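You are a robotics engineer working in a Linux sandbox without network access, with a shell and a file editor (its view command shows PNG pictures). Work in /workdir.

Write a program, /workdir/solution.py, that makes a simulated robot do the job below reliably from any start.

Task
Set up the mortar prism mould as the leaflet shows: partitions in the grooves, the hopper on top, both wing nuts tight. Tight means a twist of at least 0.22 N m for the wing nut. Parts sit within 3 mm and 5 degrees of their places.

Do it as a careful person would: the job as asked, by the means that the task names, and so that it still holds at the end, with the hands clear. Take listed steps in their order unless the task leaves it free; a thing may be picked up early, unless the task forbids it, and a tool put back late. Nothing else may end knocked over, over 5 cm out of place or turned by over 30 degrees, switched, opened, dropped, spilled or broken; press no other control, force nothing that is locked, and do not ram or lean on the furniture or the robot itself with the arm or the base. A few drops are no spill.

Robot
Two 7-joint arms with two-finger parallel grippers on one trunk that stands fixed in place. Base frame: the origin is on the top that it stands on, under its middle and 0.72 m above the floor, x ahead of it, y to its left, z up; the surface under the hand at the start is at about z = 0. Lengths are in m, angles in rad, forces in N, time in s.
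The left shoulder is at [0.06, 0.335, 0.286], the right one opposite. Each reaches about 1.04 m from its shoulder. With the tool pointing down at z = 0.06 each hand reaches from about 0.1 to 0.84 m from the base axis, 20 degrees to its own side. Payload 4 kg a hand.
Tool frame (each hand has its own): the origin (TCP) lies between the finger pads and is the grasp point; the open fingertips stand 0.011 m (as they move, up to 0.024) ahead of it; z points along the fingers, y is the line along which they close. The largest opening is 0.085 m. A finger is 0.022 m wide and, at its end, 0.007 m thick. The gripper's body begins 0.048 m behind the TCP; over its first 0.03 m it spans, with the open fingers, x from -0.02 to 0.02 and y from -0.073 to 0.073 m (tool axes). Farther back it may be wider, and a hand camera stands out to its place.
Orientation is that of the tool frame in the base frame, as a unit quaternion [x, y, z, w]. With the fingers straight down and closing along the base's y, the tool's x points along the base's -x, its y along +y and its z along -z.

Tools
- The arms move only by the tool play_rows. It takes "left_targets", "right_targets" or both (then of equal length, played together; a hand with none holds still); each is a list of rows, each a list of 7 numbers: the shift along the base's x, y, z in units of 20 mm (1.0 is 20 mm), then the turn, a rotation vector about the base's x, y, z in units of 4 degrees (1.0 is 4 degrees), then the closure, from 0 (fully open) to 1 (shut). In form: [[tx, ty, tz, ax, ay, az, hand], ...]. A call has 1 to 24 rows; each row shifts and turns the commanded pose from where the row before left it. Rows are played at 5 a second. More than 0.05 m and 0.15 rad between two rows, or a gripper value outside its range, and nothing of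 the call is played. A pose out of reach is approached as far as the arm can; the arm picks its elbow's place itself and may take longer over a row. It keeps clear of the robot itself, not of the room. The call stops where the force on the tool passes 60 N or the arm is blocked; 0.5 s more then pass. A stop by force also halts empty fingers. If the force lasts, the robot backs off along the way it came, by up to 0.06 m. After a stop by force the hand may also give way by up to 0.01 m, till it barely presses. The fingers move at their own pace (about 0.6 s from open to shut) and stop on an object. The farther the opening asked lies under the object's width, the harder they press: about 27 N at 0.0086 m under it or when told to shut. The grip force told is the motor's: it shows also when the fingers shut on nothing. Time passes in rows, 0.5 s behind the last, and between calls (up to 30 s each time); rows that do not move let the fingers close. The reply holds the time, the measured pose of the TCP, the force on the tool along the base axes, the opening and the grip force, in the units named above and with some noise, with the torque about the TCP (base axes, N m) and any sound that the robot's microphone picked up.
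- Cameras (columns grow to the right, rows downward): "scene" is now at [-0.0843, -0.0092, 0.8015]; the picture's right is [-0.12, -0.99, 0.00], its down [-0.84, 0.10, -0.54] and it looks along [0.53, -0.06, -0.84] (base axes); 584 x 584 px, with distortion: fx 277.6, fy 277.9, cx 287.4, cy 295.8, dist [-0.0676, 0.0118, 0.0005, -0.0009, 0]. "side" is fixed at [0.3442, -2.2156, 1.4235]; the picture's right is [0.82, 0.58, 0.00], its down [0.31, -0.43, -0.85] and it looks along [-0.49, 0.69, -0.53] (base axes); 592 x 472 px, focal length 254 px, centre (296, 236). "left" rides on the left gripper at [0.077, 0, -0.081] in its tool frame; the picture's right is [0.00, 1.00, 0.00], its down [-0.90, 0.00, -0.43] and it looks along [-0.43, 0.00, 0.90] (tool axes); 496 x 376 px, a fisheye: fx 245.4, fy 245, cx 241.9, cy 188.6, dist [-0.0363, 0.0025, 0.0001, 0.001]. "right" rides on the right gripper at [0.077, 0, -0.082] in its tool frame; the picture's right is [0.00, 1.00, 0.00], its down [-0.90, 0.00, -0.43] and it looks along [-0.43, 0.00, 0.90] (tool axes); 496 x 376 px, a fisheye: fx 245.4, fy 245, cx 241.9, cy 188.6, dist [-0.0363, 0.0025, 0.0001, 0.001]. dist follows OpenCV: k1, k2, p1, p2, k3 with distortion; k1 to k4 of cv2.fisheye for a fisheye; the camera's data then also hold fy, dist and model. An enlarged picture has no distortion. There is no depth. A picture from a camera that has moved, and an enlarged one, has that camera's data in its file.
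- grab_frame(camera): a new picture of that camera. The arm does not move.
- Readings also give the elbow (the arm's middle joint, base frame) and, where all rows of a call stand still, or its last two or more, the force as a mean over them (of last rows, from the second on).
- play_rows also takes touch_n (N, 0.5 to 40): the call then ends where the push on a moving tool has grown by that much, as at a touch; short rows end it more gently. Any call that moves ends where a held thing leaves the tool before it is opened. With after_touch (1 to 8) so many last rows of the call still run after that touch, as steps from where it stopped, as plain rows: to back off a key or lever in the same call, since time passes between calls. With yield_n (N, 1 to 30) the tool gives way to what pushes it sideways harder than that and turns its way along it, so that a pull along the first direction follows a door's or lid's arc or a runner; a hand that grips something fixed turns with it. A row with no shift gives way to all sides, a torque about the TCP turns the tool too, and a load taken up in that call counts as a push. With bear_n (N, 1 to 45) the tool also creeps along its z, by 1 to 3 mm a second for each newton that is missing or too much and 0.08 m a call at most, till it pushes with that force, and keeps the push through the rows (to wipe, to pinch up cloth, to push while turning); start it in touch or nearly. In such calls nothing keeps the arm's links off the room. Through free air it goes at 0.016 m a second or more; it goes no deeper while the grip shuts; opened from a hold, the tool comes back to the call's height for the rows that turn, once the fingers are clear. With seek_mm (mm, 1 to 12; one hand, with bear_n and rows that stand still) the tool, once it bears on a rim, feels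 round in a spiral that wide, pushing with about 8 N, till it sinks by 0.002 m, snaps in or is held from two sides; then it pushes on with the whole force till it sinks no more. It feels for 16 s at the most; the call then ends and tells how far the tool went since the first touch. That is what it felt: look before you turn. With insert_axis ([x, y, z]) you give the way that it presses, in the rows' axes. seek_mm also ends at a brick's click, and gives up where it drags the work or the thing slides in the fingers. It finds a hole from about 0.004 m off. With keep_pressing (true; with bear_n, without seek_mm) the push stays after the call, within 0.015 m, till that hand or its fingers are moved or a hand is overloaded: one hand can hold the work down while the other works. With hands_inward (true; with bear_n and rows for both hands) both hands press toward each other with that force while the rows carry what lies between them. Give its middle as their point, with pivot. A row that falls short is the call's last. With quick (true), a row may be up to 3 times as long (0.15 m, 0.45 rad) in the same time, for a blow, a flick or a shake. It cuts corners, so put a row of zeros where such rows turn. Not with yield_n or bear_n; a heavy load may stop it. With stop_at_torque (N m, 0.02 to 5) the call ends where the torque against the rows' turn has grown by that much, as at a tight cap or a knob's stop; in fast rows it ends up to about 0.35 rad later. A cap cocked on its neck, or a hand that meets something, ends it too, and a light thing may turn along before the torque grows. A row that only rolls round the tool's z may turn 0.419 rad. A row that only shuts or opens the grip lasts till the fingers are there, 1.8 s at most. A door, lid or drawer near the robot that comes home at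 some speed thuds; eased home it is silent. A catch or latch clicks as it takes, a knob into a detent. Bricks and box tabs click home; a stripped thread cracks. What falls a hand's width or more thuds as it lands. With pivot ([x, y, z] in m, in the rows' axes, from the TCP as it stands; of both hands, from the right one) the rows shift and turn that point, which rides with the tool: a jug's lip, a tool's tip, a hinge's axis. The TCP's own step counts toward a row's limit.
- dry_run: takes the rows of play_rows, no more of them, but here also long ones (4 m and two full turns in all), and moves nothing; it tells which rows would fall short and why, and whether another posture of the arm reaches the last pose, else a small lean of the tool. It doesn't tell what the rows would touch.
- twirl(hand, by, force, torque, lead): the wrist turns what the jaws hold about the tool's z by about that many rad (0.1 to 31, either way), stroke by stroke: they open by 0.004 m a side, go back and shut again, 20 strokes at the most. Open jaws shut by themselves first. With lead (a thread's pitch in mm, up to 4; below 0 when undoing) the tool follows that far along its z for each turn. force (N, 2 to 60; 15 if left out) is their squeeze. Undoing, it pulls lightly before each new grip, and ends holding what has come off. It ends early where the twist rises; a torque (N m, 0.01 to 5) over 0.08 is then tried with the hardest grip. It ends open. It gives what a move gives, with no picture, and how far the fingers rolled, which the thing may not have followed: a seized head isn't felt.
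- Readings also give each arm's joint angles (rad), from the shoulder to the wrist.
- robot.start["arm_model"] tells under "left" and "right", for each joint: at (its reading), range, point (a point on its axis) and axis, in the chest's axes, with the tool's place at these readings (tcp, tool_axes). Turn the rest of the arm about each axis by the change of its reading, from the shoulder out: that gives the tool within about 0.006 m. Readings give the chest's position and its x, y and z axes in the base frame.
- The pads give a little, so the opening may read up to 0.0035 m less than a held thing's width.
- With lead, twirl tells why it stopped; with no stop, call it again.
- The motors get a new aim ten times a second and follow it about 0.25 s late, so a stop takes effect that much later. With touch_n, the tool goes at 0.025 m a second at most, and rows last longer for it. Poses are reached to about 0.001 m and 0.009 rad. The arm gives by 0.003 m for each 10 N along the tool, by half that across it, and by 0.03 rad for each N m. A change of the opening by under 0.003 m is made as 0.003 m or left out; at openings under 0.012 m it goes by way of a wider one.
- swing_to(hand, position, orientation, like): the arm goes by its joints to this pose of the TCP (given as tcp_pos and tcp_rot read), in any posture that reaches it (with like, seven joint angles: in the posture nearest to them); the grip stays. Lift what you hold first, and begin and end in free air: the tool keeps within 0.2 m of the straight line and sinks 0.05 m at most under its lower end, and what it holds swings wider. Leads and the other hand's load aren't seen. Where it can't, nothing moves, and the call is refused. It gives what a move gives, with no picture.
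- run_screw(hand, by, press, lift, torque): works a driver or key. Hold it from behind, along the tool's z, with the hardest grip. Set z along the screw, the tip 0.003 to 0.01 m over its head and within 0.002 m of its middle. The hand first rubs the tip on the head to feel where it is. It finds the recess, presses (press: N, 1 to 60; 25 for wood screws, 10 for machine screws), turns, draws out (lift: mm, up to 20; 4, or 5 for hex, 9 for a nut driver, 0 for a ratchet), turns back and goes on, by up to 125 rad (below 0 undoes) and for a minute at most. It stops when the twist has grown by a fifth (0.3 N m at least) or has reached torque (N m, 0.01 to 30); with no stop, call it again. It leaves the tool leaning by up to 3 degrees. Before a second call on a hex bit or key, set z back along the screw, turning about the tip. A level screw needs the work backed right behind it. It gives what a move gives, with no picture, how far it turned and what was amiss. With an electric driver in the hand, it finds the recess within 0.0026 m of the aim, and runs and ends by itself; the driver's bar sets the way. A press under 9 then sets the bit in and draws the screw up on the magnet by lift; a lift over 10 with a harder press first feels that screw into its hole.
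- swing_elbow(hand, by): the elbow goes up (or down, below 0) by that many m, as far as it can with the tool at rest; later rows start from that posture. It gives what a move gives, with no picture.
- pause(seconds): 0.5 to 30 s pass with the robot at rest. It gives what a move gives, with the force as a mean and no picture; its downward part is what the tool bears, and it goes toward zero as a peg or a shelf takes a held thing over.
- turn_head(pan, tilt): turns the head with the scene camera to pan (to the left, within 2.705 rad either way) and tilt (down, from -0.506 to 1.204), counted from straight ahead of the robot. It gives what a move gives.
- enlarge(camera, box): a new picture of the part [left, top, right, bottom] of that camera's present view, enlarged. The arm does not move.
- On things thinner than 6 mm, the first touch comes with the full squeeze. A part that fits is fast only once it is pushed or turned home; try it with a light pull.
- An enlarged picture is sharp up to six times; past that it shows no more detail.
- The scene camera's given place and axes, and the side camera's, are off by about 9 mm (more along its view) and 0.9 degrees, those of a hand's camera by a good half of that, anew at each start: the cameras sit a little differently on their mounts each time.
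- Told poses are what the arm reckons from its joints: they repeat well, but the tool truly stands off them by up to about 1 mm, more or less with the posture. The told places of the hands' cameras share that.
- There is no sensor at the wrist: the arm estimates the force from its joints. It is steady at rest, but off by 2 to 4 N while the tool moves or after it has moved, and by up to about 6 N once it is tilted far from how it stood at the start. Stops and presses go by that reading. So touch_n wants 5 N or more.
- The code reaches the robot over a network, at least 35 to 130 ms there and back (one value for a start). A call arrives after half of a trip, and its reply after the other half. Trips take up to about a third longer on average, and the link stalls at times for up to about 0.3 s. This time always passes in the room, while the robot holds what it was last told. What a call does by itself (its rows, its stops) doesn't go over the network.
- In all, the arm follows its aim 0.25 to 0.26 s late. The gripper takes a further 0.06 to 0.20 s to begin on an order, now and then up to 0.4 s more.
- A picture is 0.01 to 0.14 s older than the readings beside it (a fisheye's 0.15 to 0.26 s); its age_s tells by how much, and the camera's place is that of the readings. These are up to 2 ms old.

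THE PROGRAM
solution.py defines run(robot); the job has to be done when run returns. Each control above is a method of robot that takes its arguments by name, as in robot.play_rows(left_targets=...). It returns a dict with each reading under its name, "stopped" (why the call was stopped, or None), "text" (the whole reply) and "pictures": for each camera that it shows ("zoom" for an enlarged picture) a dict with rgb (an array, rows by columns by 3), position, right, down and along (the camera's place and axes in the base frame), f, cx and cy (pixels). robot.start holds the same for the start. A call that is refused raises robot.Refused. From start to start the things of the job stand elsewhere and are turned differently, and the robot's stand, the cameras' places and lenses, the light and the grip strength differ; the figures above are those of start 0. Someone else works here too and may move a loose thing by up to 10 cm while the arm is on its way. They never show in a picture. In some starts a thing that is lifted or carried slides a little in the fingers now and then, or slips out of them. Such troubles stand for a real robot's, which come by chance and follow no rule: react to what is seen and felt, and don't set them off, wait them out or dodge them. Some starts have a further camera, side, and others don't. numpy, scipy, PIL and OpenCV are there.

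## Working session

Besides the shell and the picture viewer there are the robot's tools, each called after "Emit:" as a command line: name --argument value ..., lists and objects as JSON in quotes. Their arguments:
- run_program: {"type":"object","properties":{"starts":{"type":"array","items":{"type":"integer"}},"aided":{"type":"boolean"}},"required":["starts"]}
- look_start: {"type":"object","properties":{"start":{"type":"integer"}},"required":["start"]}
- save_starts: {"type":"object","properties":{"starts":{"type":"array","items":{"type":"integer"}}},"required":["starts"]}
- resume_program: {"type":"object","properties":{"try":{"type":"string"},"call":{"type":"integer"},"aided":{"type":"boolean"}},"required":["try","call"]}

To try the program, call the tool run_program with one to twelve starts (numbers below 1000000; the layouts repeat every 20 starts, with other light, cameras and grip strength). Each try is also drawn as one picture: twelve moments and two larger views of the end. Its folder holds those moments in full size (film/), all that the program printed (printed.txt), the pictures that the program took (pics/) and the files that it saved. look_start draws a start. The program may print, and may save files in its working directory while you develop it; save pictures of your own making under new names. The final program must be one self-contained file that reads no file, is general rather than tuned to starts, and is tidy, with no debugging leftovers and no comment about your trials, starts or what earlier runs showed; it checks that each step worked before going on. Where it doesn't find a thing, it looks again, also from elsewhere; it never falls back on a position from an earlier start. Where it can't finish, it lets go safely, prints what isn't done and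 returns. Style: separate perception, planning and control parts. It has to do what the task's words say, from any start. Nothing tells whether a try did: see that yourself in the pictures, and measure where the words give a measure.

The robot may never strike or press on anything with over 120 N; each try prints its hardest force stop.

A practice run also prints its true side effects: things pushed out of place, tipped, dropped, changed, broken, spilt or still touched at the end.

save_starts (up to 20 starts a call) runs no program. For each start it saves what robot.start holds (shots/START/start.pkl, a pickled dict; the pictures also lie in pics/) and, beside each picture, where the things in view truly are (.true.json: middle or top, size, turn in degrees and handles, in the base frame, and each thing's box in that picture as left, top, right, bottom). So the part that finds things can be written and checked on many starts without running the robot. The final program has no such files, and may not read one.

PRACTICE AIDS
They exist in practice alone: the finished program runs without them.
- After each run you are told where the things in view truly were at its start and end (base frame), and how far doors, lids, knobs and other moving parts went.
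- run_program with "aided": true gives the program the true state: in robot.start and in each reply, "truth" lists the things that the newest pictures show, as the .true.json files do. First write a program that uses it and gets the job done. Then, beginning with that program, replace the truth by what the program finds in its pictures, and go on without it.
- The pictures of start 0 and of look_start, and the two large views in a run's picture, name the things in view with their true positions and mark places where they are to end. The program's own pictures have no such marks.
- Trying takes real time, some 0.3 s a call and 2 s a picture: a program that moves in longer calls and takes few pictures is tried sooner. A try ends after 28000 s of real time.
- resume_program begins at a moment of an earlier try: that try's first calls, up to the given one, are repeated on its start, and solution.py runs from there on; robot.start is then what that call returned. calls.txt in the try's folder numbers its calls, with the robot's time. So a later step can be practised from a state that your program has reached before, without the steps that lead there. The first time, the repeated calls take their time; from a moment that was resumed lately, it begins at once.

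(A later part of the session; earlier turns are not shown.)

```bash
cd /workdir/dev; cat src/w_skills.py
```

```text
# ======================================================================
# Control: handling the parts
# ======================================================================

TOUCH, PUSH, SHOVE = 9, 10, 15
HOVER_HIGH, HOVER_LOW = 0.045, 0.012
TIGHT, SNUG, MOST_STROKES, CLEAR_OF_WINGS = 0.45, 2 * MM, 18, NUT_SPAN + 0.012
SEATED, THREADED, DEEP_IN_GROOVES = 2.5 * MM, 2.2 * MM, 0.012
PAD_FRICTION = 0.58
JAW_PLAY = 0.55  # how far the jaws can turn on a nut's hub till they meet its wings
GIVE = 0.15 * MM  # how far the arm gives sideways for each newton
AIM_OFFSETS = 0.7 * MM * np.array([(0, 0), (0, 0), (1, 1), (-1, -1), (1, -1), (-1, 1)])


def turned_since(start, tool):
    """How far a tool that points down has turned clockwise, within a stroke."""
    return wrap(yaw_of(start) - yaw_of(tool) - STROKE / 2) + STROKE / 2


class Fitter(Cell):
    """Takes parts, lays them down and sets them into the mould."""

    def side_views(self, arm, plate):
        """From one place a plate's height and lean hardly show, so the hand swings aside about it, if it has room, and back."""
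        start, router = arm.pose, self.router(arm)
        for angle in (0.4, -0.4, 0.25, -0.25):
            poses = straight(start, lifted(plate.frame @ turn(X, angle) @ inverse(plate.frame) @ start, 0.01))
            if router.hand_gap(poses).min() > TRAVEL_CLEARANCE and router.follows(arm.joints, poses) is not None:
                arm.play(poses)
                arm.rest(1)
                view = arm.look(plate.points, margin=25)
                arm.move(start)
                return [view]
        return []

    def inspect(self, arm, thing):
        """The thing as the hand's camera shows it from close by."""
        views = self.side_views(arm, thing) if thing.kind in THICKNESS else []
        arm.rest(1)
        found = recognise([*views, arm.look(thing.points, margin=25)], thing, self.scene.obstacles(thing))
        self.scene.replace(thing)
        if not found:
            raise Lost(f"the {thing.kind.name} is not where it was seen")
        self.scene.things = [other for other in self.scene.things if overlap(other, found.solids.grown(2 * MM)) < 0.2] + [found]
        return found

    def look_closer(self, thing):
        """Inspect a thing from above, or from nearer the middle of the bench, where the least of it is hidden."""
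        arm = min(self.arms, key=lambda arm: np.linalg.norm(arm.kinematics.shoulder - thing.place))
        self.park(arm.other)
        solids, router = self.scene.obstacles(thing), self.router(arm)
        inward = unit((self.scene.base.place + 0.1 * X - thing.place) * (1, 1, 0))
        goals = [downward(*thing.place + height * Z + aside * inward, yaw)
                 for height, aside in ((0.14, 0), (0.19, 0), (0.16, 0.07), (0.19, 0.12)) for yaw in np.arange(8) * np.pi / 4]
        goals = [T for T in goals if router.hand_gap([T])[0] > TRAVEL_CLEARANCE and len(router.postures(T))]
        goals.sort(key=lambda T: solids.hide(thing.points, (T @ arm.lens_in_tool)[:3, 3]).mean() + distance(T, thing.frame))
        self.go(arm, goals[:10])
        return self.inspect(arm, thing)

    def line_up(self, plan, choose):
        """Bring the hand before the thing, and plan anew for what it sees there till the plan holds."""
        arm = plan.arm
        self.park(arm.other)
        self.ease(arm)
        for _ in range(3):
            arm.set_opening(plan.pick.opening)
            self.go(arm, [backed(plan.pick.tool)], [plan.pick.tool])
            thing = self.inspect(arm, plan.thing)
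            plan = choose(thing, [arm]) if thing.kind is plan.thing.kind else None
            if not plan or distance(backed(plan.pick.tool), arm.pose) < 0.015 > angle_between(plan.pick.tool, arm.pose) / 20:
                break
        return plan

    def grasp(self, plan):
        """Bring the jaws round the thing and close them. They may stop short, if that leaves a hold."""
        arm, stance, grip, thing = plan.arm, plan.pick, plan.grip, plan.thing

        def shortfall():
            return (inverse(arm.pose) @ stance.tool)[2, 3]

        stopped = arm.move(backed(stance.tool, 0.008), 0.008, touch_n=TOUCH) or arm.move(stance.tool, 0.004, touch_n=TOUCH)
        if stopped and thing.kind in THICKNESS and not grip.across and shortfall() < grip.bite - 6 * MM:
            arm.set_opening(0)  # this rights a plate that leans
            arm.set_opening(grip.width + 5 * MM)
            stopped = arm.move(stance.tool, 0.004, touch_n=TOUCH)
        if stopped and shortfall() < grip.bite - (2 * MM if grip.across or thing.kind in SMALL_PARTS else 9 * MM):
            stopped = arm.move(backed(arm.pose, 1.5 * MM + tip_ahead(grip.width) - tip_ahead(arm.opening)))
        if stopped:
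            self.release(arm, stance)
            raise Jammed(f"the jaws do not get round the {thing.kind.name}")
        self.close_on(arm, thing, grip, stance)

    def close_on(self, arm, thing, grip, stance):
        arm.set_opening(0)
        excess = arm.opening - grip.width
        if not -5 * MM < excess < 3 * MM:
            self.release(arm, stance)
            raise (Jammed if excess > 0 else Lost)(f"the jaws do not close on the {thing.kind.name} as planned")
        arm.held = Held(thing.kind, grip, inverse(grip.tool))
        self.scene.replace(thing)

    def take_hold(self, plan):
        plan.arm.set_opening(plan.pick.opening)
        self.go(plan.arm, [backed(plan.pick.tool)], [plan.pick.tool])
        self.grasp(plan)

    def lift_out(self, arm, stance, thing):
        way = backed if thing.kind in SMALL_PARTS else lifted
        if arm.move(way(stance.tool, 0.02), 0.005, touch_n=17) or arm.move(way(stance.tool)):
            arm.move(stance.tool, 0.004, touch_n=TOUCH)
            self.release(arm, stance)
            self.scene.replace(None, thing)
            raise Jammed(f"the {thing.kind.name} does not come free")

    @staticmethod
    def draw_up(arm):
        """Raise the end of a jammed plate by a long, steady pull, no harder than the pads can hold."""
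        start, idle, most = arm.pose, arm.force, PAD_FRICTION * arm.reading("grasp_force")
        for _ in range(80):
            load = arm.force - idle
            if most + load[2] > 0:
                arm.move(moved(arm.pose, (*GIVE * load[:2], np.clip((most + load[2]) / 3, 1.2, 4) * MM)))
            if idle[2] - arm.force[2] > 0.6 * most:
                arm.order("pause", seconds=20)
            say('   pull',round(distance(start,arm.pose)*1e3,1),arm.force-idle,round(most,1))
            if distance(start, arm.pose) > 0.04:
                return

    def work_loose(self, plan):
        """Free a plate, which the arm holds by an end, from what jams it.

        The jaws stay round it on their way to its middle, lest it topple; they may drag it a little.
        """
        arm, grip = plan.arm, plan.grip
        self.draw_up(arm)
        arm.move(lifted(arm.pose, -0.06), 0.004, touch_n=SHOVE)
        say('   lowered end',six(arm.pose),arm.force)
        middle = Grip(shift(-grip.contact[0, 3]) @ grip.contact, grip.bite, grip.width)
        thing = askew(plan.thing.kind, flat_pose(*arm.part[:2, 3], RACK_HEIGHT + 0.016, yaw_of(arm.part)))
        arm.held = None
        arm.set_opening(grip.width + 8 * MM)
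        arm.move(lifted(arm.pose, min((thing.pose @ middle.tool - arm.pose)[2, 3], 0)), 0.005, touch_n=TOUCH)
        for _ in range(4):
            arm.move(thing.pose @ middle.tool, 0.005, touch_n=TOUCH)
            arm.rest(2)
            seen = recognise([arm.look(thing.points, margin=40)], thing, self.scene.obstacles()) or thing
            along = (inverse(thing.frame) @ seen.frame)[0, 3]
            thing = askew(thing.kind, thing.pose @ shift(along))
            say('   slid',round(along*1e3,1),six(inverse(thing.pose@middle.tool)@arm.pose))
            if abs((inverse(thing.pose) @ arm.pose @ inverse(middle.tool))[0, 3]) < 6 * MM:
                break
        stance = Stance(arm.pose, plan.pick.opening, backed)
        self.close_on(arm, thing, middle, stance)
        self.lift_out(arm, stance, thing)
        self.refit(arm, jolted=True)

    def refit(self, arm, points=(), jolted=False):
        """Look at the held part, and at further points, and note how the part sits in the jaws.

        A partition shows little but its top edge, so its end under the camera is looked at closely too.
        """
        arm.rest(2)
        kind = arm.held.kind
        views = [arm.look(np.vstack([apply(arm.part, kind.shape.points), *points]))]
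        if kind is PARTITION:
            ends = apply(arm.part, lattice([-0.076, 0.076], [0], [-PLATE_HEIGHT / 2, PLATE_HEIGHT / 2]))
            views.append(arm.look(ends[[np.linalg.norm(ends - views[0].eye, axis=1).argmin()]]))
        fit = fit_held(views, kind, arm.part, arm.pose, self.scene.obstacles(), jolted)
        if fit.support > 0.4:
            arm.held.in_tool = inverse(arm.pose) @ fit.pose
        return [view.hiding(kind.shape.solids.at(arm.part)) for view in views]

    def release(self, arm, stance):
        arm.held = None
        arm.set_opening(stance.opening)
        arm.move(stance.way(arm.pose, 0.012), 0.004)
        arm.move(stance.way(arm.pose, APPROACH - 0.012))

    def carry(self, arm, part, then):
        """Bring the held part to that pose."""
        if arm.held.kind in SMALL_PARTS and self.scene.steps[0][0].thing:
            for place in self.scene.way_round(arm.part[:3, 3], part[:3, 3]):
                with contextlib.suppress(Blocked):
                    self.go(arm, [arm.tool_for(pose(place + height * Z, part[:3, :3])) for height in (0.1, 0.14)])
        self.go(arm, [arm.tool_for(part)], then)

    def lay_down(self, plan):
        arm, goal = plan.arm, plan.place.tool @ inverse(plan.grip.tool)
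        self.carry(arm, lifted(goal, HOVER_HIGH), [arm.tool_for(goal)])
        self.refit(arm)
        if not arm.move(arm.tool_for(lifted(goal, 0.006)), 0.008, touch_n=TOUCH):
            arm.move(arm.tool_for(lifted(goal, -0.001)), 0.002, touch_n=6)
        say('  down',six(arm.pose),arm.force,arm.opening)
        self.release(arm, plan.place)
        truth(self.link,plan.result.kind.name,plan.result.pose)
        self.scene.replace(None, plan.result)

    def let_go(self, arm):
        """Put away what the hand holds; where that cannot be done, lower it onto what is below and open."""
        if not arm.held:
            return
        plans = Planner(self.scene, [arm]).putting_away(arm, askew(arm.held.kind, arm.part), arm.held.grip)
        for plan in itertools.islice(plans, 0, 12, 3):
            try:
                return self.lay_down(plan)
            except Setback:
                if not arm.held:
                    raise
        stance = Stance(arm.pose, arm.opening + 0.012, lifted)
        arm.held = None
        arm.move(lifted(arm.pose, 0.02 - arm.pose[2, 3]), 0.005, touch_n=TOUCH)
        self.release(arm, stance)
        raise Lost("a part had to be let go")

    def hand_over(self, giver):
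        """Pass a plate that is held by its edges to the other hand, which takes it by its faces."""
        taker, planner = giver.other, Planner(self.scene, self.arms)
        offers = list(itertools.islice(planner.offers(giver), 2))
        self.go(giver, offers)
        for look in (True, False):
            plan = planner.taking_over(giver, giver.pose, giver.links())
            if not plan:
                raise Setback("the other hand cannot take the plate over")
            taker.set_opening(plan.pick.opening)
            self.go(taker, [backed(plan.pick.tool)])
            say('  offer',giver.side,six(giver.pose),giver.joints.round(1),taker.joints.round(1),six(plan.grip.tool))
            if look:
                taker.rest(1)
                view = taker.look(apply(giver.part, giver.held.kind.shape.points))
                fit = fit_offered(view, giver.held.kind, giver.part, gripper_solids(giver.opening).at(giver.pose))
                if fit.support < 0.4:
                    raise Setback("the plate does not show in the hand that offers it")
                giver.held.in_tool = inverse(giver.pose) @ fit.pose
        self.grasp(plan)
        say('  taken',six(inverse(plan.pick.tool)@taker.pose),taker.force,giver.force)
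        self.release(giver, Stance(giver.pose, PLATE_HEIGHT + 0.012, backed))
        self.park(giver)

    @staticmethod
    def lead_into_grooves(arm, entry):
        """Dip a partition's far end and nose it into its groove; then let the near end down, wagging it."""
        far = -np.sign(arm.pose[:3, 0] @ entry[:3, 0])
        corner = shift(far * PARTITION_SIZE[0] / 2, 0, -PLATE_HEIGHT / 2)

        def tool(ahead, aside, depth, dip, wag):
            there = shift(far * ahead * MM, aside * MM, -depth * MM) @ turn(Z, wag * DEG) @ turn(Y, far * dip * DEG)
            return arm.tool_for(entry @ corner @ there @ inverse(corner))

        waves = np.sin(np.arange(1, 21) * np.pi / 4)
        arm.play([tool(-6, 0, depth, dip, 0) for depth, dip in ((-3, 0), (-3, 0), (1, 1.6), (6, 3.3), (6, 3.3))]
                 + [tool(ahead, 2 * wave, 6, 3.3, 0) for ahead, wave in zip(np.linspace(-3, 2, 16), waves)])
        say('   nosed',six(inverse(entry)@arm.part),arm.force,arm.reading('moment'))
        arm.play([tool(2, 0, 6, dip, 0.9 * wave) for dip, wave in zip(np.linspace(2.2, 0, 20), waves)] + [tool(0, 0, 8, 0, 0)] * 2)

    def lower_into(self, arm, slot, goal, offset):
        """Aim by pictures of both the part and the mould, and lower the part. Returns the goal as they show it."""
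        kind, views = slot.kind, []
        target = [apply(lifted(goal, by), kind.shape.points) for by in (0, -0.05 * (kind is NUT))]
        for height in (HOVER_HIGH, HOVER_LOW):
            arm.move(arm.tool_for(lifted(goal, slot.depth + height)))
            views = self.refit(arm, target) + views * (kind in SMALL_PARTS)
        frame = fit_mould(views, self.scene, arm.base_frame, kind)
        seen = frame @ inverse(arm.base_frame) @ goal
        goal = seen @ shift(*offset)
        if kind is PARTITION:
            self.lead_into_grooves(arm, lifted(goal, slot.depth))
            say('   felt',six(inverse(lifted(goal, slot.depth))@arm.part),arm.force,arm.reading('moment')); truth(self.link,'partition',arm.part)
        else:
            arm.move(arm.tool_for(lifted(goal, slot.depth + 0.003)))

        def press_down():
            """Lower the part for as long as it sinks; the rubbing of a groove can feel like a touch."""
            for _ in range(5):
                before = arm.part[2, 3]
                arm.move(lifted(arm.pose, goal[2, 3] - before - 0.004), 0.004, touch_n=7)
                if arm.part[2, 3] < goal[2, 3] + SEATED or before - arm.part[2, 3] < 1.5 * MM:
                    break
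            return arm.part[2, 3] - goal[2, 3]

        if SEATED < press_down() < slot.depth + 0.004 and kind is not PARTITION:
            say('   seek from', round((arm.part[2, 3] - goal[2, 3])*1e3,1))
            arm.rest(2, bear_n=PUSH, seek_mm=3, insert_axis=[0, 0, -1])
            press_down()
        return seen

    def start_thread(self, arm, seat):
        """Give the held nut its first half turn. Returns whether it has taken the thread; if not, it is turned back."""
        axis, start = pose(arm.part[:3, 3]), arm.pose

        def turning(first, last):
            return [axis @ turn(Z, -angle) @ inverse(axis) @ start for angle in np.linspace(first, last, 25)[1:]]

        arm.play(turning(0, STROKE), stop_at_torque=0.3)
        arm.move(lifted(arm.pose, seat[2, 3] - arm.part[2, 3]), 0.002, touch_n=7)
        say('started',six(inverse(pose(seat[:3,3]))@arm.part),arm.opening,arm.force,arm.reading('moment'))
        if arm.part[2, 3] < seat[2, 3] + THREADED:
            return True
        arm.play(turning(turned_since(start, arm.pose), 0))
        return False

    def push_home(self, arm, seat):
        """Push the held partition down, if both its ends are in their grooves. Returns whether they are."""
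        highest = arm.part[2, 3] - seat[2, 3]
        if DEEP_IN_GROOVES < highest < PLATE_HEIGHT - 0.01:
            self.refit(arm, jolted=True)
            say('   stuck',six(inverse(seat)@arm.part))
            highest = arm.part[2, 3] + abs(arm.part[2, 0]) * PARTITION_SIZE[0] / 2 - seat[2, 3]
        if highest > PLATE_HEIGHT - 0.01:
            return False
        arm.move(lifted(arm.pose, seat[2, 3] - arm.part[2, 3] - 0.004), 0.004, touch_n=SHOVE)
        say('   pushed',six(inverse(seat)@arm.part),arm.force)
        return True

    def insert(self, arm, slot, goal):
        """Set the held part into its slot. A partition that misses its grooves swings, and has to be grasped anew."""
        kind, goal = slot.kind, arm.base_frame @ inverse(self.scene.base.frame) @ goal
        tool = arm.tool_for(goal)
        self.carry(arm, lifted(goal, slot.depth + HOVER_HIGH), [tool, *stroke(tool) * (kind is NUT)])
        for offset in AIM_OFFSETS[:1 if kind is PARTITION else None]:
            seat = self.lower_into(arm, slot, goal, offset)
            if (self.push_home(arm, seat) if kind is PARTITION
                    else arm.part[2, 3] < seat[2, 3] + SEATED and (kind is not NUT or self.start_thread(arm, seat))):
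                return
            arm.move(lifted(arm.pose, seat[2, 3] + slot.depth + HOVER_HIGH - arm.part[2, 3]), 0.01)
            self.refit(arm, jolted=True)
        raise Setback(f"the {kind.name} does not go in")

    def confirm(self, arm, slot, part):
        """Look at a part that was let go in its slot, and note it there if it sits right. Returns its pose as seen."""
        scene = self.scene
        arm.rest(1)
        views = [arm.look(apply(part, slot.kind.shape.points), margin=25)]
        seat = arm.base_frame @ inverse(scene.base.frame) @ scene.seat(slot)
        guesses = [flat_pose(*seat[:2, 3], part[2, 3] if slot.kind is NUT else seat[2, 3], yaw_of(part)), part]
        if slot.kind is NUT:
            guesses += [guesses[0] @ turn(Z, yaw * DEG) for yaw in range(-90, 90, 15)]
        slot.thing = None
        slot.thing, seen = find_seated(views, scene, arm.base_frame, slot, guesses)
        if not slot.thing:
            raise Lost(f"the {slot.kind.name} does not sit right")
        return seen

    @staticmethod
    def pull_tight(arm, start):
        """Turn the nut in the jaws by half a turn at the most, trying the twist wherever it rises. Is it tight?"""
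        idle = arm.twist
        for _ in range(12):
            stopped = arm.roll(STROKE - turned_since(start, arm.pose), 0.13, stop_at_torque=0.3)
            for _ in range(8 if stopped else 0):
                arm.roll(0.025)
                say('   twist',round(turned_since(start,arm.pose)/DEG,1),arm.opening,arm.twist,idle)
                if min(arm.twist, arm.twist - idle) > TIGHT:
                    return True
            if turned_since(start, arm.pose) > STROKE - 0.1:
                break
        return False

    def turn_down(self, arm, tool, free, most):
        """Turn a nut by half turns, the `free` ones briskly; the jaws stay at one height, and the nut sinks between them.

        Returns the angle turned, and whether the nut is tight.
        """
        total, tight = 0.0, False
        for count in range(most):
            if count:
                arm.set_opening(CLEAR_OF_WINGS)
                arm.play([tool @ turn(Z, angle) for angle in np.linspace(STROKE, 0, 11)[1:]])
            arm.set_opening(0)
            if count < free:
                arm.roll(STROKE, stop_at_torque=TIGHT)
            else:
                tight = self.pull_tight(arm, tool)
            turned = turned_since(tool, arm.pose)
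            say('stroke',count,free,tool[:3,3]*1e3,round(turned/DEG),arm.opening,arm.force,arm.reading('moment'))
            total += turned
            if tight or turned < STROKE - 0.1:
                break
        return total, tight

    def screw_down(self, plan, partner):
        """Run a nut down its stud and tighten it.

        A nut that bears alone would lever the hopper up, so it stops short of its sleeve till its partner is down too.
        """
        arm, slot, tool = plan.arm, plan.slot, plan.pick.tool
        self.park(arm.other)
        arm.set_opening(CLEAR_OF_WINGS)
        self.go(arm, [backed(tool)], [tool, *stroke(tool)])
        nut = self.confirm(arm, slot, arm.base_frame @ inverse(self.scene.base.frame) @ slot.thing.pose)
        tool = min((flat_pose(*nut[:2, 3], SLEEVE_TOP, yaw_of(nut) + yaw) @ plan.grip.tool for yaw in (0, np.pi)),
                   key=lambda T: angle_between(T, tool))
        stance = Stance(tool, CLEAR_OF_WINGS, lifted)
        if arm.move(backed(tool, 0.03)) or arm.move(tool, 0.005, touch_n=TOUCH):
            self.release(arm, stance)
            raise Lost("the jaws do not get round the wing nut")
        free = int((slot.gap - 0.6 * MM) / (PITCH * STROKE / (2 * np.pi)))
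        turned, tight = self.turn_down(arm, tool, free, MOST_STROKES if partner.gap < SNUG else free)
        partner.tight &= turned < JAW_PLAY + 0.35
        nut = arm.pose @ inverse(plan.grip.tool)
        self.release(arm, stance)
        self.confirm(arm, slot, nut)
        truth(self.link,'nut');truth(self.link,'sleeve')
        slot.tight = tight and slot.gap < SNUG
        if tight and not slot.tight:
            raise Setback("a wing nut binds above its sleeve")

    def shove(self, plan):
        """Push a thing along the bench, for as long as it slides easily. It has to be found anew after that."""
        arm, start = plan.arm, plan.pick.tool
        arm.set_opening(0)
        self.go(arm, [backed(start)], [start, plan.place.tool])
        if arm.move(start, 0.005, touch_n=TOUCH):
            arm.move(backed(arm.pose, 2 * MM))
        if arm.pose[2, 3] - start[2, 3] < np.ptp(plan.thing.points[:, 2]) - 4 * MM:
            arm.move(lifted(plan.place.tool, arm.pose[2, 3] - start[2, 3]), 0.005, touch_n=SHOVE)
            arm.move(moved(arm.pose, -0.004 * unit(plan.place.tool[:3, 3] - start[:3, 3])))
        self.release(arm, plan.place)
        raise Lost(f"the {plan.thing.kind.name} had to be pushed out of a tight place")

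    def perform(self, plan):
        arm = plan.arm
        if not plan.grip:
            return self.shove(plan)
        self.take_hold(plan)
        self.lift_out(arm, plan.pick, plan.thing)
        if not plan.place:
            return self.hand_over(arm)
        if not plan.slot:
            return self.lay_down(plan)
        self.insert(arm, plan.slot, plan.place.tool @ inverse(plan.grip.tool))
        part = arm.part
        self.release(arm, plan.place)
        self.confirm(arm, plan.slot, part)
```

```bash
cd /workdir/dev; cat src/t_control.py src/v_survey.py src/y_job.py
```

```text
# ======================================================================
# Control: one arm with its gripper and camera
# ======================================================================

STRETCH = 9


class Setback(Exception):
    """A step did not go as planned."""


class Refused(Setback):
    """The robot refuses a call."""


class Blocked(Setback):
    """An arm finds no clear way."""


class Lost(Setback):
    """A part is not where it was thought to be."""


class Jammed(Lost):
    """The jaws cannot get round a part, or it does not come free."""


class Link:
    """The connection to the robot, with its newest readings."""

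    def __init__(self, robot):
        self.robot, self.readings = robot, dict(robot.start)

    def call(self, name, **arguments):
        try:
            reply = getattr(self.robot, name)(**arguments)
        except self.robot.Refused as refusal:
            raise Refused(f"{name} was refused: {refusal}") from None
        self.readings.update(reply)
        return reply


class Held:
    """A part in the jaws: its pose in the tool frame, and the least opening that still holds it."""

    def __init__(self, kind, grip, in_tool):
        self.kind, self.grip, self.in_tool = kind, grip, in_tool
        self.least = 0.6 * THICKNESS.get(kind, grip.width) - 2 * MM


class Arm:
    def __init__(self, link, side):
        self.link, self.side = link, side
        start = link.robot.start
        chest = pose(start["chest position"], np.array(start["chest axes"]).T)
        self.kinematics = Kinematics(start["arm_model"][side], chest)
        self.mount = Mount()
        self.lens = View(start["pictures"][side], Mount())
        self.lens_in_tool = inverse(self.pose) @ self.lens.told
        self.closure = 1 - min(self.opening / FULL_OPENING, 1)
        self.held, self.other, self.parked_body, self.base_frame = None, None, None, None

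    def reading(self, name):
        return self.link.readings[f"{self.side}_{name}"]

    @property
    def pose(self):
        return pose(self.reading("tcp_pos"), Rotation.from_quat(self.reading("tcp_rot")).as_matrix())

    @property
    def joints(self):
        return np.array(self.reading("joint angles"))

    @property
    def opening(self):
        return float(np.clip(self.reading("opening"), 0, FULL_OPENING))

    @property
    def force(self):
        return np.array(self.reading("ft_force"))

    @property
    def twist(self):
        return self.reading("moment")[2]

    @property
    def part(self):
        """The pose of the held part."""
        return self.pose @ self.held.in_tool

    def tool_for(self, part):
        """The tool pose that brings the held part to that pose."""
        return part @ inverse(self.held.in_tool)

    def rows_to(self, poses):
        rows, last = [], self.pose
        for T in poses:
            rows.append([*(T[:3, 3] - last[:3, 3]) / 0.02, *rotation_between(last, T) / (4 * DEG), self.closure])
            last = T
        return [[float(v) for v in row] for row in rows]

    def order(self, name, **arguments):
        """One call that moves this arm. Returns why it stopped early, if it did."""
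        stopped = self.link.call(name, **arguments)["stopped"]
        for arm in (self, self.other):
            if arm.held and arm.opening < arm.held.least:
                name, arm.held = arm.held.kind.name, None
                raise Lost(f"the {name} slipped out of the jaws")
        return stopped

    def play(self, poses, **options):
        """Lead the tool through the poses. A held part that only shifts in the jaws does not end the move."""
        jolts = 0
        while poses:
            poses = straight(self.pose, poses[0], step=0.048, turn_step=0.145) + poses[1:]
            part, poses = poses[:24], poses[24:]
            stopped = self.order("play_rows", **{f"{self.side}_targets": self.rows_to(part)}, **options)
            if stopped and "left the tool" in stopped and jolts < 5:
                reached = np.argmin([distance(T, self.pose) + 0.1 * angle_between(T, self.pose) for T in part])
                poses, jolts = part[reached:] + poses, jolts + 1
            elif stopped:
                return stopped
        return None

    def set_opening(self, opening):
        self.closure = float(np.clip(1 - opening / FULL_OPENING, 0, 1))
        self.rest(1)

    def rest(self, rows=2, **options):
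        still = [[0.0] * 6 + [self.closure]] * rows
        return self.order("play_rows", **{f"{self.side}_targets": still}, **options)

    def move(self, goal, step=0.03, **options):
        return self.play(straight(self.pose, goal, step=step), **options)

    def roll(self, angle, step=0.27, **options):
        """Turn the tool about its own z."""
        angles = np.linspace(0, angle, int(np.ceil(abs(angle) / step)) + 1)[1:]
        return self.play([self.pose @ turn(Z, a) for a in angles], **options)

    def travel(self, poses, still_clear):
        """Play the poses stretch by stretch, as long as the rest is clear from the posture that the arm has come to."""
        for i in range(0, len(poses), STRETCH):
            if i and not still_clear(poses[i:]):
                return False
            stopped = self.play(poses[i:i + STRETCH])
            if stopped:
                raise Setback(f"the {self.side} arm was stopped: {stopped}")
        return True

    def swing(self, T, joints):
        stopped = self.order("swing_to", hand=self.side, position=T[:3, 3].tolist(), like=joints.tolist(),
                             orientation=Rotation.from_matrix(T[:3, :3]).as_quat().tolist())
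        if stopped and "left the tool" not in stopped:
            raise Setback(f"the {self.side} arm was stopped: {stopped}")
        return not stopped

    def links(self):
        """The arm from its foot to its wrist, as spheres."""
        centres, radii, _ = link_spheres(self.kinematics, self.joints[None])
        x, y, z = self.kinematics.shoulder
        return Spheres(centres[0], radii) + Spheres(lattice([x], [y], np.linspace(0.03, z, 7)), 0.05)

    def hand(self):
        """The hand and what it holds, as spheres in the tool frame."""
        load = self.held.kind.spheres.at(self.held.in_tool) if self.held else Spheres()
        return gripper_spheres(round(self.opening, 3)) + load

    def body(self):
        return self.links() + self.hand().at(self.pose)

    def view(self, picture):
        return View(picture, self.mount, gripper_solids(self.opening).at(self.pose), self.links() + self.other.body())

    def look_around(self):
        """A whole picture from the hand's camera."""
        return self.view(self.link.call("grab_frame", camera=self.side)["pictures"][self.side])

    def look(self, points, margin=8):
        """An enlarged picture of the points from the hand's camera."""
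        pixels = self.lens.project(points, self.pose @ self.lens_in_tool @ self.mount.error)
        size = np.array([self.lens.width, self.lens.height])
        pixels = np.clip(pixels, 0, size)
        low, high = pixels.min(axis=0) - margin, pixels.max(axis=0) + margin
        half = np.clip((high - low).max() / 2, 42, 170)
        middle = np.clip((low + high) / 2, half, size - half)
        frame = [int(v) for v in (*(middle - half), *(middle + half))]
        picture = self.link.call("enlarge", camera=self.side, box=frame)["pictures"]["zoom"]
        return self.view(picture)


# ======================================================================
# Control: travelling and surveying
# ======================================================================

PARK_OFFSET = 0.4
VANTAGES = ((0.0, 0.28), (0.07, 0.24), (0.03, 0.2))


def downward(x, y, z, yaw):
    """The tool pointing down; at yaw 0 its camera is on the side of the base's +x."""
    return flat_pose(x, y, z, yaw) @ DOWN


class Cell:
    """The two arms and the scene that they work in."""

    def __init__(self, robot):
        self.link, self.scene = Link(robot), Scene()
        self.left, self.right = self.arms = Arm(self.link, "left"), Arm(self.link, "right")
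        self.left.other, self.right.other = self.right, self.left
        self.vantages = itertools.cycle(VANTAGES)

    def router(self, arm):
        return Router(arm.kinematics, BENCH + self.scene.obstacles(), arm.other.body(), arm.hand())

    def ease(self, arm):
        """Swing the elbow back where it has wandered to an awkward place."""
        joints = self.router(arm).easier_posture(arm.joints, arm.pose)
        if joints is not None:
            say('  ease',arm.joints.round(1))
            with contextlib.suppress(Refused):
                arm.swing(arm.pose, joints)

    def go(self, arm, goals, then=()):
        """Travel to one of the goals, from which the arm can go on through `then`."""
        router = self.router(arm)

        def still_clear(poses):
            return router.follows(arm.joints, poses) is not None

        def swing(T, joints):
            try:
                return arm.swing(T, joints)
            except Refused:
                say('   refused',arm.joints.round(1),joints.round(1))
                router.refused.append(np.array([arm.joints, joints]))
                return False

        for _ in range(12):
            route = router.best_route(arm.joints, arm.pose, goals, then)
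            if not route:
                way_out = router.way_out(arm.joints, arm.pose)
                if way_out:
                    arm.travel(way_out, still_clear)
                elif not router.narrow():
                    break
                say('   narrow or way out',bool(way_out))
                continue
            predicted(router, arm, route)
            if (arm.travel(route.before, still_clear) and all(swing(*ends) for ends in route.swings)
                    and arm.travel(route.after, still_clear) and router.follows(arm.joints, [arm.pose], then) is not None):
                return predicted(router, arm)
            say('   replan', arm.joints)
        raise Blocked(f"the {arm.side} arm finds no clear way")

    def hover(self, arm, x, y, z, yaw):
        """Bring the tool to about that place, pointing down, and let it come to rest."""
        inward = -np.sign(y - self.scene.base.place[1])
        self.go(arm, [downward(x + dx, y + inward * dy, z, yaw + turned * DEG)
                      for dy in (0, 0.04, 0.08) for dx in (0, 0.05) for turned in (0, -15, 15, -30, 30)])
        arm.rest(1)

    def park(self, arm):
        """Take the arm well aside of the base plate."""
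        x, y, _ = self.scene.base.place
        aside = np.sign(arm.kinematics.shoulder[1])
        if aside * (arm.pose[1, 3] - y) < PARK_OFFSET - 0.09 or arm.pose[2, 3] < 0.23:
            self.hover(arm, x, y + aside * PARK_OFFSET, 0.28, 0)
        self.ease(arm)
        arm.parked_body = arm.body()

    def first_look(self):
        """Find the walls and the base plate, roughly, in the pictures of the start; failing that, with the head turned."""
        pictures = self.link.robot.start["pictures"]
        views, robot = [arm.view(pictures[arm.side]) for arm in self.arms], self.left.body() + self.right.body()
        for pan in (None, 0.3, -0.4, 0.7):
            if pan:
                self.link.call("turn_head", pan=pan, tilt=1.0)
                pictures = self.link.call("grab_frame", camera="scene")["pictures"]
            views.append(View(pictures["scene"], Mount(), None, robot))
            bases = [poses[0] for view in views for poses in find_by_colour(view, BASE)]
            if bases:
                base = max(bases, key=lambda thing: thing.score)
                base.frame = flat_pose(*base.place, wrap(yaw_of(base.frame), np.pi))
                self.scene.room, self.scene.base = BenchMap(views).room().grown(0.01), base
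                return
        raise Setback("the base plate is not found")

    def calibrate(self, arm):
        """Fit the camera's mount, and the base plate, to three close views of the plate."""
        base, views = self.scene.base, []
        for yaw in (np.pi, np.pi / 2, 0):
            self.hover(arm, *base.place[:2], 0.19, yaw)
            views.append(arm.look(base.points, margin=20))
        found = [poses[0] for view in views for poses in find_by_colour(view, BASE) if poses[0].score > 0.85]
        if found:
            yaw = np.mean([wrap(yaw_of(thing.frame), np.pi) for thing in found])
            base.frame = flat_pose(*np.mean([thing.place for thing in found], axis=0), yaw)
        for reach in (0.008, 0.003):
            base = base.fitted(views, reach, mount=arm.mount)
        if base.score < 0.5:
            raise Setback("the base plate does not show clearly")
        self.scene.base, arm.base_frame = base, base.frame

    def note_seated(self, arm, views):
        """Note the parts that sit in their slots already, as one may that slipped out of the jaws over it."""
        scene = self.scene
        for step in scene.steps:
            for slot in (slot for slot in step if not slot.thing):
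                seat = arm.base_frame @ inverse(scene.base.frame) @ scene.seat(slot)
                guesses = [seat] if slot.kind is not NUT else [
                    lifted(seat, -share * NUT_TRAVEL) @ turn(Z, yaw * DEG) for share in (0, 0.5, 1) for yaw in range(0, 180, 20)]
                slot.thing, _ = find_seated(views, scene, arm.base_frame, slot, guesses)
            if not all(slot.thing for slot in step):
                return

    def survey(self):
        """Look over the whole bench with both hands' cameras, from other places each time, and list the loose parts."""
        scene, views, close = self.scene, [], {arm: [] for arm in self.arms}
        ahead, height = next(self.vantages)
        for arm, steps in ((self.right, (-0.38, -0.19, 0)), (self.left, (0.4, 0.2, 0))):
            self.park(arm.other)
            for yaw, order in ((np.pi, steps), (0, steps[::-1])):
                for step in order:
                    self.hover(arm, scene.base.place[0] + ahead, scene.base.place[1] + step, height, yaw)
                    views.append(arm.look_around())
                    if step == 0 and arm.base_frame is not None:
                        close[arm].append(arm.look(scene.base.points))
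                if arm.base_frame is None:
                    self.calibrate(arm)
        self.park(self.left)
        self.note_seated(self.left, close[self.left])
        bench = BenchMap(views)
        if not len(scene.spots):
            scene.room = bench.room().grown(0.005)
        plates = [thing for thing in scene.things if thing.kind in THICKNESS]
        unmoved = [plate for plate in plates if still_there(views, plate)]
        scene.mishaps += [plate.place for plate in plates if plate not in unmoved]
        scene.things = find_parts(views, scene.base, scene.fixed(), scene.wanted(), scene.mishaps, unmoved)
        scene.spots, scene.elbow_room = bench.elbow_room(union(t.solids for t in scene.things if t.kind.colour))


# ======================================================================
# The job
# ======================================================================

MOST_MOVES, MOST_SETBACKS_IN_A_ROW = 120, 10


class Job:
    """Follows the leaflet step by step, and takes up a step again where it went wrong."""

    def __init__(self, robot):
        self.fitter = Fitter(robot)
        self.scene, self.arms = self.fitter.scene, self.fitter.arms
        self.surveyed = False

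    @contextlib.contextmanager
    def attempting(self, plan):
        """Note a plan that goes wrong, so that another is preferred next time."""
        try:
            yield
        except Setback:
            self.scene.failures.append(plan)
            self.scene.mishaps += [plan.thing.place, plan.arm.pose[:3, 3]]
            raise

    def closer_looks(self, things):
        """Each of the things as a closer look shows it, if a hand can get there."""
        for thing in things:
            with contextlib.suppress(Blocked):
                yield self.fitter.look_closer(thing)

    def move(self, things, choose):
        plan = choose(things, self.arms)
        if not plan:
            self.scene.mishaps += [thing.place for thing in (self.scene.base, *things)]
            plan = next(filter(None, (choose([thing], self.arms) for thing in self.closer_looks(things))), None)
        if not plan:
            raise Lost("no part for this step can be found and taken")
        with self.attempting(plan):
            plan = self.fitter.line_up(plan, lambda thing, arms: choose([thing], arms))
            try:
                if plan:
                    self.fitter.perform(plan)
            except Jammed:
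                if not self.loosen(plan.thing):
                    raise

    def loosen(self, thing):
        """Take a plate that is jammed or hemmed in by an end, and work it loose. Returns whether an end could be taken."""
        for plan in Planner(self.scene, self.arms).loosenings(thing):
            with contextlib.suppress(Jammed):
                self.fitter.park(plan.arm.other)
                self.fitter.take_hold(plan)
            if plan.arm.held:
                self.fitter.work_loose(plan)
                return True
        return False

    def onward(self, things, arms):
        """The next move toward a slot. Parts that have fallen go first, unless they have thwarted several plans."""
        planner = Planner(self.scene, arms)
        fallen = [thing for thing in things if (fallen_plate(thing) or thing.ground > RACK_HEIGHT)
                  and sum(distance(plan.thing.frame, thing.frame) < 0.04 for plan in self.scene.failures) < 4]
        return (planner.next_move(fallen, self.arms)
                or planner.next_move([thing for thing in things if thing not in fallen], self.arms))

    def aside(self, things, arms):
        return Planner(self.scene, arms).next_move(things, self.arms, early=True)

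    def clear_the_way(self):
        """Small parts that the finished mould would wall in are first laid where they can be taken."""
        due = self.scene.open_slots()[0].kind
        for thing in [thing for thing in self.scene.things if thing.kind in SMALL_PARTS and thing.kind is not due]:
            if not Planner(self.scene.when_due(thing.kind), self.arms).graspable(thing, 2.5) and self.aside([thing], self.arms):
                self.move([thing], self.aside)

    def tighten(self):
        """Work on the higher of the nuts that are not tight."""
        slot = max(self.scene.open_slots(), key=lambda slot: slot.gap)
        plan = Planner(self.scene, self.arms).tightening(slot)
        if not plan:
            raise Lost("no way is found to turn a wing nut")
        with self.attempting(plan):
            self.fitter.screw_down(plan, next(other for other in self.scene.steps[-1] if other is not slot))

    def advance(self):
        """Make one move toward the leaflet's next step."""
        if not self.scene.base:
            return self.fitter.first_look()
        for arm in self.arms:
            if arm.held:
                self.scene.mishaps.append(arm.pose[:3, 3])
                return self.fitter.let_go(arm)
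        if not self.surveyed:
            self.fitter.survey()
            self.surveyed = True
            return self.clear_the_way()
        if all(slot.thing for slot in self.scene.slots):
            return self.tighten()
        kind = self.scene.open_slots()[0].kind
        return self.move([thing for thing in self.scene.things if thing.kind is kind], self.onward)

    def work(self):
        setbacks = 0
        for _ in range(MOST_MOVES):
            done = sum(slot.done for slot in self.scene.slots)
            try:
                self.advance()
            except Setback as setback:
                say('SETBACK', repr(setback))
                print(f"Setback: {setback}.")
                self.surveyed &= not isinstance(setback, Lost)
                setbacks += 1
            if sum(slot.done for slot in self.scene.slots) > done:
                setbacks = 0
            if not self.scene.open_slots() or setbacks >= MOST_SETBACKS_IN_A_ROW:
                return

    def withdraw(self):
        for step, arm in itertools.product((self.fitter.let_go, self.fitter.park), self.arms) if self.scene.base else ():
            with contextlib.suppress(Setback):
                step(arm)

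    def report(self):
        missing = [f"{slot.kind.name} not {'tight' if slot.thing else 'in place'}" for slot in self.scene.slots if not slot.done]
        print(f"Not done: {', '.join(missing)}." if missing else "The mould is set up and both wing nuts are tight.")


def run(robot):
    job = Job(robot)
    job.work()
    job.withdraw()
    job.report()
```

```bash
cd /workdir/dev; cat src/r_scene.py
```

```text
# ======================================================================
# Planning: the scene, the leaflet's steps, and ways to hold each part
# ======================================================================

BENCH = box(-1, 2, -2, 2, -1, 0)
HALF_TURN = turn(Z, np.pi)
TIPPING_TILT = 33 * DEG


class Slot:
    """A part's place in the base plate's frame. From `depth` above it the part can touch the mould."""

    def __init__(self, kind, seat, depth):
        self.kind, self.seat, self.depth = kind, seat, depth
        self.thing, self.tight = None, False

    @property
    def done(self):
        return bool(self.thing) and (self.tight or self.kind is not NUT)

    @property
    def gap(self):
        """How far a nut on its stud is above its sleeve."""
        return self.thing.pose[2, 3] - SLEEVE_TOP


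def leaflet_steps():
    plates, rim = BASE_TOP + PLATE_HEIGHT / 2, BASE_TOP + PLATE_HEIGHT
    ears = rim + EAR_THICKNESS
    return [[Slot(END_PLATE, turn(Z, yaw) @ shift(0, -PIN_Y, plates), PIN_TOP - BASE_TOP) for yaw in (0, np.pi)],
            [Slot(PARTITION, flat_pose(x, 0, plates, np.pi / 2), PLATE_HEIGHT) for x in GROOVES],
            [Slot(HOPPER, flat_pose(0, 0, rim, np.pi / 2), STUD_TOP - rim)],
            [Slot(SLEEVE, shift(0, y, ears + SLEEVE_HEIGHT / 2), STUD_TOP - ears) for y in (-STUD_Y, STUD_Y)],
            [Slot(NUT, shift(0, y, STUD_TOP - 4 * MM), 4 * MM) for y in (-STUD_Y, STUD_Y)]]


class Scene:
    """What is known of the room, the base plate, the loose parts and those set in their slots."""

    def __init__(self):
        self.room, self.base, self.things = Solids(), None, []
        self.steps, self.failures, self.mishaps = leaflet_steps(), [], []
        self.spots, self.elbow_room = np.empty((0, 3)), np.empty(0)

    @property
    def slots(self):
        return [slot for step in self.steps for slot in step]

    def vacant(self, kind):
        return [slot for slot in self.slots if slot.kind is kind and not slot.thing]

    def open_slots(self):
        """The unfinished slots of the leaflet's first unfinished step."""
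        return next(filter(None, ([slot for slot in step if not slot.done] for step in self.steps)), [])

    def assembled(self):
        return [self.base] + [slot.thing for slot in self.slots if slot.thing]

    def wanted(self):
        return {kind: len(self.vacant(kind)) for kind in PARTS}

    def fixed(self):
        return self.room + union(thing.solids for thing in self.assembled())

    def obstacles(self, without=None):
        return self.fixed() + union(thing.solids for thing in self.things if thing is not without)

    def mould(self):
        """All that is assembled, as one shape in the base plate's frame."""
        back = inverse(self.base.frame)
        return Group([(thing.kind.shape, back @ thing.pose) for thing in self.assembled()])

    def seat(self, slot):
        """Where the slot's part has to go. Partitions follow the end plates, which have play on their pins."""
        seat = self.base.frame @ slot.seat
        if slot.kind is PARTITION:
            ends = []
            for plate in (other.thing for other in self.steps[0]):
                grooves = apply(plate.pose, [(x, 0, 0) for x in GROOVES])
                ends.append(grooves[np.linalg.norm(grooves - seat[:3, 3], axis=1).argmin()])
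            way = ends[1] - ends[0]
            seat = flat_pose(*np.mean(ends, axis=0)[:2], seat[2, 3], np.arctan2(way[1], way[0]))
        return seat

    def way_round(self, start, end):
        """Places to pass between two others, so that a small part is not carried over the mould's open cells."""
        cells = box(-0.1, 0.1, -0.105, 0.105, -1, 1).at(self.base.frame)
        corners = apply(self.base.frame, lattice([-0.125, 0.125], [-0.135, 0.135], [0]))
        ways = [np.array([start, *via, end]) * (1, 1, 0) for count in range(3) for via in itertools.permutations(corners, count)]
        ways = [way for way in ways if not any(cells.hide(b[None], a)[0] for a, b in zip(way, way[1:]))]
        return min(ways, key=lambda way: np.linalg.norm(np.diff(way, axis=0), axis=1).sum(), default=[])[1:-1]

    def bare_round(self, points):
        """How far the bare bench top reaches round the points, at the least."""
        nearest = np.linalg.norm(self.spots[:, None, :2] - points[::1 + len(points) // 40, :2], axis=2).argmin(axis=0)
        return self.elbow_room[nearest].min()

    def bareness(self, place):
        """How far the bare bench top reaches round the spots near a place, on average."""
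        return self.elbow_room[np.linalg.norm(self.spots[:, :2] - place[:2], axis=1) < 0.06].mean()

    def replace(self, thing, other=None):
        self.things = [t for t in self.things if t is not thing] + [other] * bool(other)

    def supposing(self, thing, other):
        """This scene with one loose thing put in another's stead."""
        scene = copy.copy(self)
        scene.replace(thing, other)
        return scene

    def when_due(self, kind):
        """This scene as it will be when the turn of that kind of part has come."""
        scene = copy.copy(self)
        scene.steps = [[copy.copy(slot) for slot in step] for step in self.steps]
        for slot in itertools.takewhile(lambda slot: slot.kind is not kind, scene.slots):
            slot.thing = slot.thing or standing(slot.kind, scene.seat(slot))
            scene.things = [thing for thing in scene.things if thing.kind is not slot.kind]
        return scene


def standing(kind, part):
    """The thing for an upright part at that pose."""
    rest = kind.rests[0]
    frame = part @ inverse(rest.lay)
    return Thing(kind, rest, frame, 1.0, frame[2, 3] - rest.height)


def symmetries(kind, flips=False):
    """The turns that leave a part looking the same; with `flips`, also those that stand it on its head."""
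    count = {END_PLATE: 1, SLEEVE: 12}.get(kind, 2)
    turns = [turn(Z, 2 * np.pi * i / count) for i in range(count)]
    return turns + [S @ turn(Y, np.pi) for S in turns if flips and kind not in (HOPPER, NUT)]


class Grip:
    """A way to hold a part. `contact` is the middle of the pads' touch, with the tool's axes, in the part's frame.

    The pads cover the length `bite` of the part, and `width` of it lies between them. Where the hand cannot
    set the part down upright, `tipped` stands it on its rim, so near upright that it rights itself when let go.
    """

    def __init__(self, contact, bite, width, cost=0.0, rolls=(0,)):
        self.contact, self.bite, self.width, self.cost, self.rolls = contact, bite, width, cost, rolls
        self.tool, self.tipped = self.rolled(0), None

    @property
    def across(self):
        """Whether the jaws close along the part's z, as on the edges of a plate."""
        return bool(abs(self.contact[2, 1]) > 0.7)

    def rolled(self, roll):
        """The tool's pose; with a roll about the part's x, the closing jaws tip the part to suit them."""
        centre = pose(self.contact[:3, 3])
        tip = shift(0, 0, self.bite / 2 - tip_ahead(self.width))
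        return centre @ turn(X, roll) @ inverse(centre) @ self.contact @ tip


def from_above(x, top, bite, width, pitch, cost, rolls=(0,)):
    contact = shift(x, 0, top - bite / 2 * np.cos(pitch)) @ DOWN @ turn(Y, pitch)
    return Grip(contact, bite, width, cost + abs(pitch) / (30 * DEG), rolls)


def grips_for(kind):
    """The grips in which a part can be set into the mould."""
    pitches = np.array([0, -12, 12, -25, 25, -35, 35]) * DEG
    if kind is HOPPER:
        return [from_above(0, HOPPER_HEIGHT, 0.018, 0.056, pitch, 0) for pitch in pitches[:5]]
    if kind is SLEEVE:
        return [from_above(0, SLEEVE_HEIGHT / 2, bite, 2 * SLEEVE_RADIUS, pitch, 200 * (0.016 - bite))
                for bite in (0.016, 0.010) for pitch in (*pitches, -50 * DEG, 50 * DEG)]
    if kind is NUT:
        return [from_above(0, HUB_HEIGHT, 0.010, 2 * HUB_RADIUS, 0, 0)]
    rolls = np.array([0, -10, 10, -18, 18, -26, 26, -34, 34, -42, 42]) * DEG
    grips = [from_above(x, PLATE_HEIGHT / 2, bite, THICKNESS[kind], pitch, 120 * (abs(x) + 0.02 - bite), rolls)
             for x in ((0, -0.012, 0.012) if kind is PARTITION else (0,))
             for bite in (0.020, 0.014) for pitch in pitches]
    turned = [Grip(HALF_TURN @ grip.contact, grip.bite, grip.width, grip.cost, rolls) for grip in grips]
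    return grips + turned * (kind is END_PLATE)


def edge_grips(kind):
    """Grips for a plate that lies on a face: across its whole width, with the tool rolled against it if need be."""
    half_thick, half_wide, grips = THICKNESS[kind] / 2, PLATE_HEIGHT / 2, []
    for x, pitch, roll, bite, face in itertools.product(
            (0.016, -0.016, 0, 0.03, -0.03), np.array([0, -12, 12]) * DEG, np.array([0, -6, 6, -15, 15, -28, 28]) * DEG,
            (2 * half_thick - 1.5 * MM, 6 * MM, 4 * MM), (np.eye(4), HALF_TURN)[:1 + (kind is END_PLATE)]):
        sine, cosine = abs(np.sin(roll)), np.cos(roll)
        contact = (face @ turn(X, -np.pi / 2) @ shift(x) @ DOWN @ turn(X, roll) @ turn(Y, pitch)
                   @ shift(0, 0, half_wide * sine - half_thick * cosine + bite / 2))
        cost = 60 * abs(abs(x) - 0.016) + 4 * abs(pitch) + 6 * abs(roll) + 500 * (2 * half_thick - bite)
        grips.append(Grip(contact, bite, 2 * (half_wide * cosine + half_thick * sine), cost))
    return grips


def end_grips(kind):
    """Deep grips near the ends of a standing plate, where a pull has leverage."""
    return [from_above(x, PLATE_HEIGHT / 2, 0.024, THICKNESS[kind], pitch * DEG, 60 * (0.072 - abs(x)))
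            for x in (0.072, -0.072, 0.055, -0.055, 0.04, -0.04) for pitch in (0, -12, 12, -25, 25, -35, 35)]


def taking_grips(kind):
    """Grips on the faces of a plate that the other hand holds out, off its middle to make room for both."""
    return [from_above(x, PLATE_HEIGHT / 2, 0.018, THICKNESS[kind], pitch * DEG, 120 * abs(x))
            for x in np.arange(-0.04, 0.041, 0.0025) for pitch in (0, -12, 12)]


def tipping_grips(kind):
    """Grips for a small part on its side: on the rims of its end faces or, for a sleeve, across its barrel."""
    length, radius, middle = (HUB_HEIGHT, HUB_RADIUS, HUB_HEIGHT / 2) if kind is NUT else (SLEEVE_HEIGHT, SLEEVE_RADIUS, 0)
    axis, grips = shift(0, 0, middle) @ turn(X, np.pi / 2), []
    bite, rolls = 4 * MM, np.array([0, -8, 8, -16, 16])[:3 if kind is NUT else 5] * DEG
    for pitch in (0, -10, 10, -25, 25):
        off_the_wing = 4 * MM * np.sign(pitch) * (kind is NUT)
        contact = axis @ turn(Y, pitch * DEG) @ shift(off_the_wing, 0, bite / 2 - radius)
        grips += [Grip(contact @ side, bite, length, abs(pitch) / 20 + (kind is SLEEVE), rolls) for side in (np.eye(4), HALF_TURN)]
    for lean in (12, 0, 22) * (kind is SLEEVE):
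        contact = shift(0, 0, 0.003) @ turn(Y, (90 - lean) * DEG) @ DOWN @ shift(0, 0, -0.001)
        grips += [Grip(contact @ side, 0.010, 2 * radius, abs(lean - 12) / 30, rolls) for side in (np.eye(4), HALF_TURN)]
    for grip in grips:
        out = -grip.tool[:3, 2]
        level = unit(out * (1, 1, 0))
        rim = pose((middle - length / 2) * Z - radius * level)
        grip.tipped = rim @ turn(np.cross(level, Z), TIPPING_TILT - np.arcsin(out[2])) @ inverse(rim)
    return grips


class Pinch(Grip):
    """A grip in which a small part is only fetched out of a tight place, and laid down as it lay."""


@functools.cache
def pinches(kind):
    """Pinches from all sides: on a sleeve's barrel or end faces; on a nut's hub, both its wing tips or one wing."""
    if kind is SLEEVE:
        sites = [(shift(0, 0, z), 2 * SLEEVE_RADIUS, 0) for z in (0, 0.008)] + [(shift(0.007) @ ON_SIDE, SLEEVE_HEIGHT, 0)]
    else:
        sites = [(shift(0, 0, HUB_HEIGHT / 2) @ turn(Z, yaw), 2 * HUB_RADIUS, 0) for yaw in (0, -0.5, 0.5)]
        sites += [(shift(0, 0, 0.019) @ turn(Z, np.pi / 2), NUT_SPAN, 0.5), (shift(0.0172, 0, 0.0175), WING_THICKNESS, 0.5),
                  (shift(0, 0.006, HUB_HEIGHT / 2) @ ON_SIDE, HUB_HEIGHT, 0)]
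    grips = [Pinch(site @ turn(Y, angle * DEG) @ side @ shift(aside), bite, width, cost + 100 * (abs(aside) + 0.01 - bite))
             for (site, width, cost), angle, side, aside, bite in itertools.product(
                 sites, range(0, 360, 15), (np.eye(4), HALF_TURN), (0, -0.007, 0.007), (0.01, 0.005))]
    return [grip for grip in grips if body_gap(kind.shape.solids, gripper_spheres(grip.width + 3 * MM), [grip.tool])[0] > -0.2 * MM]
```

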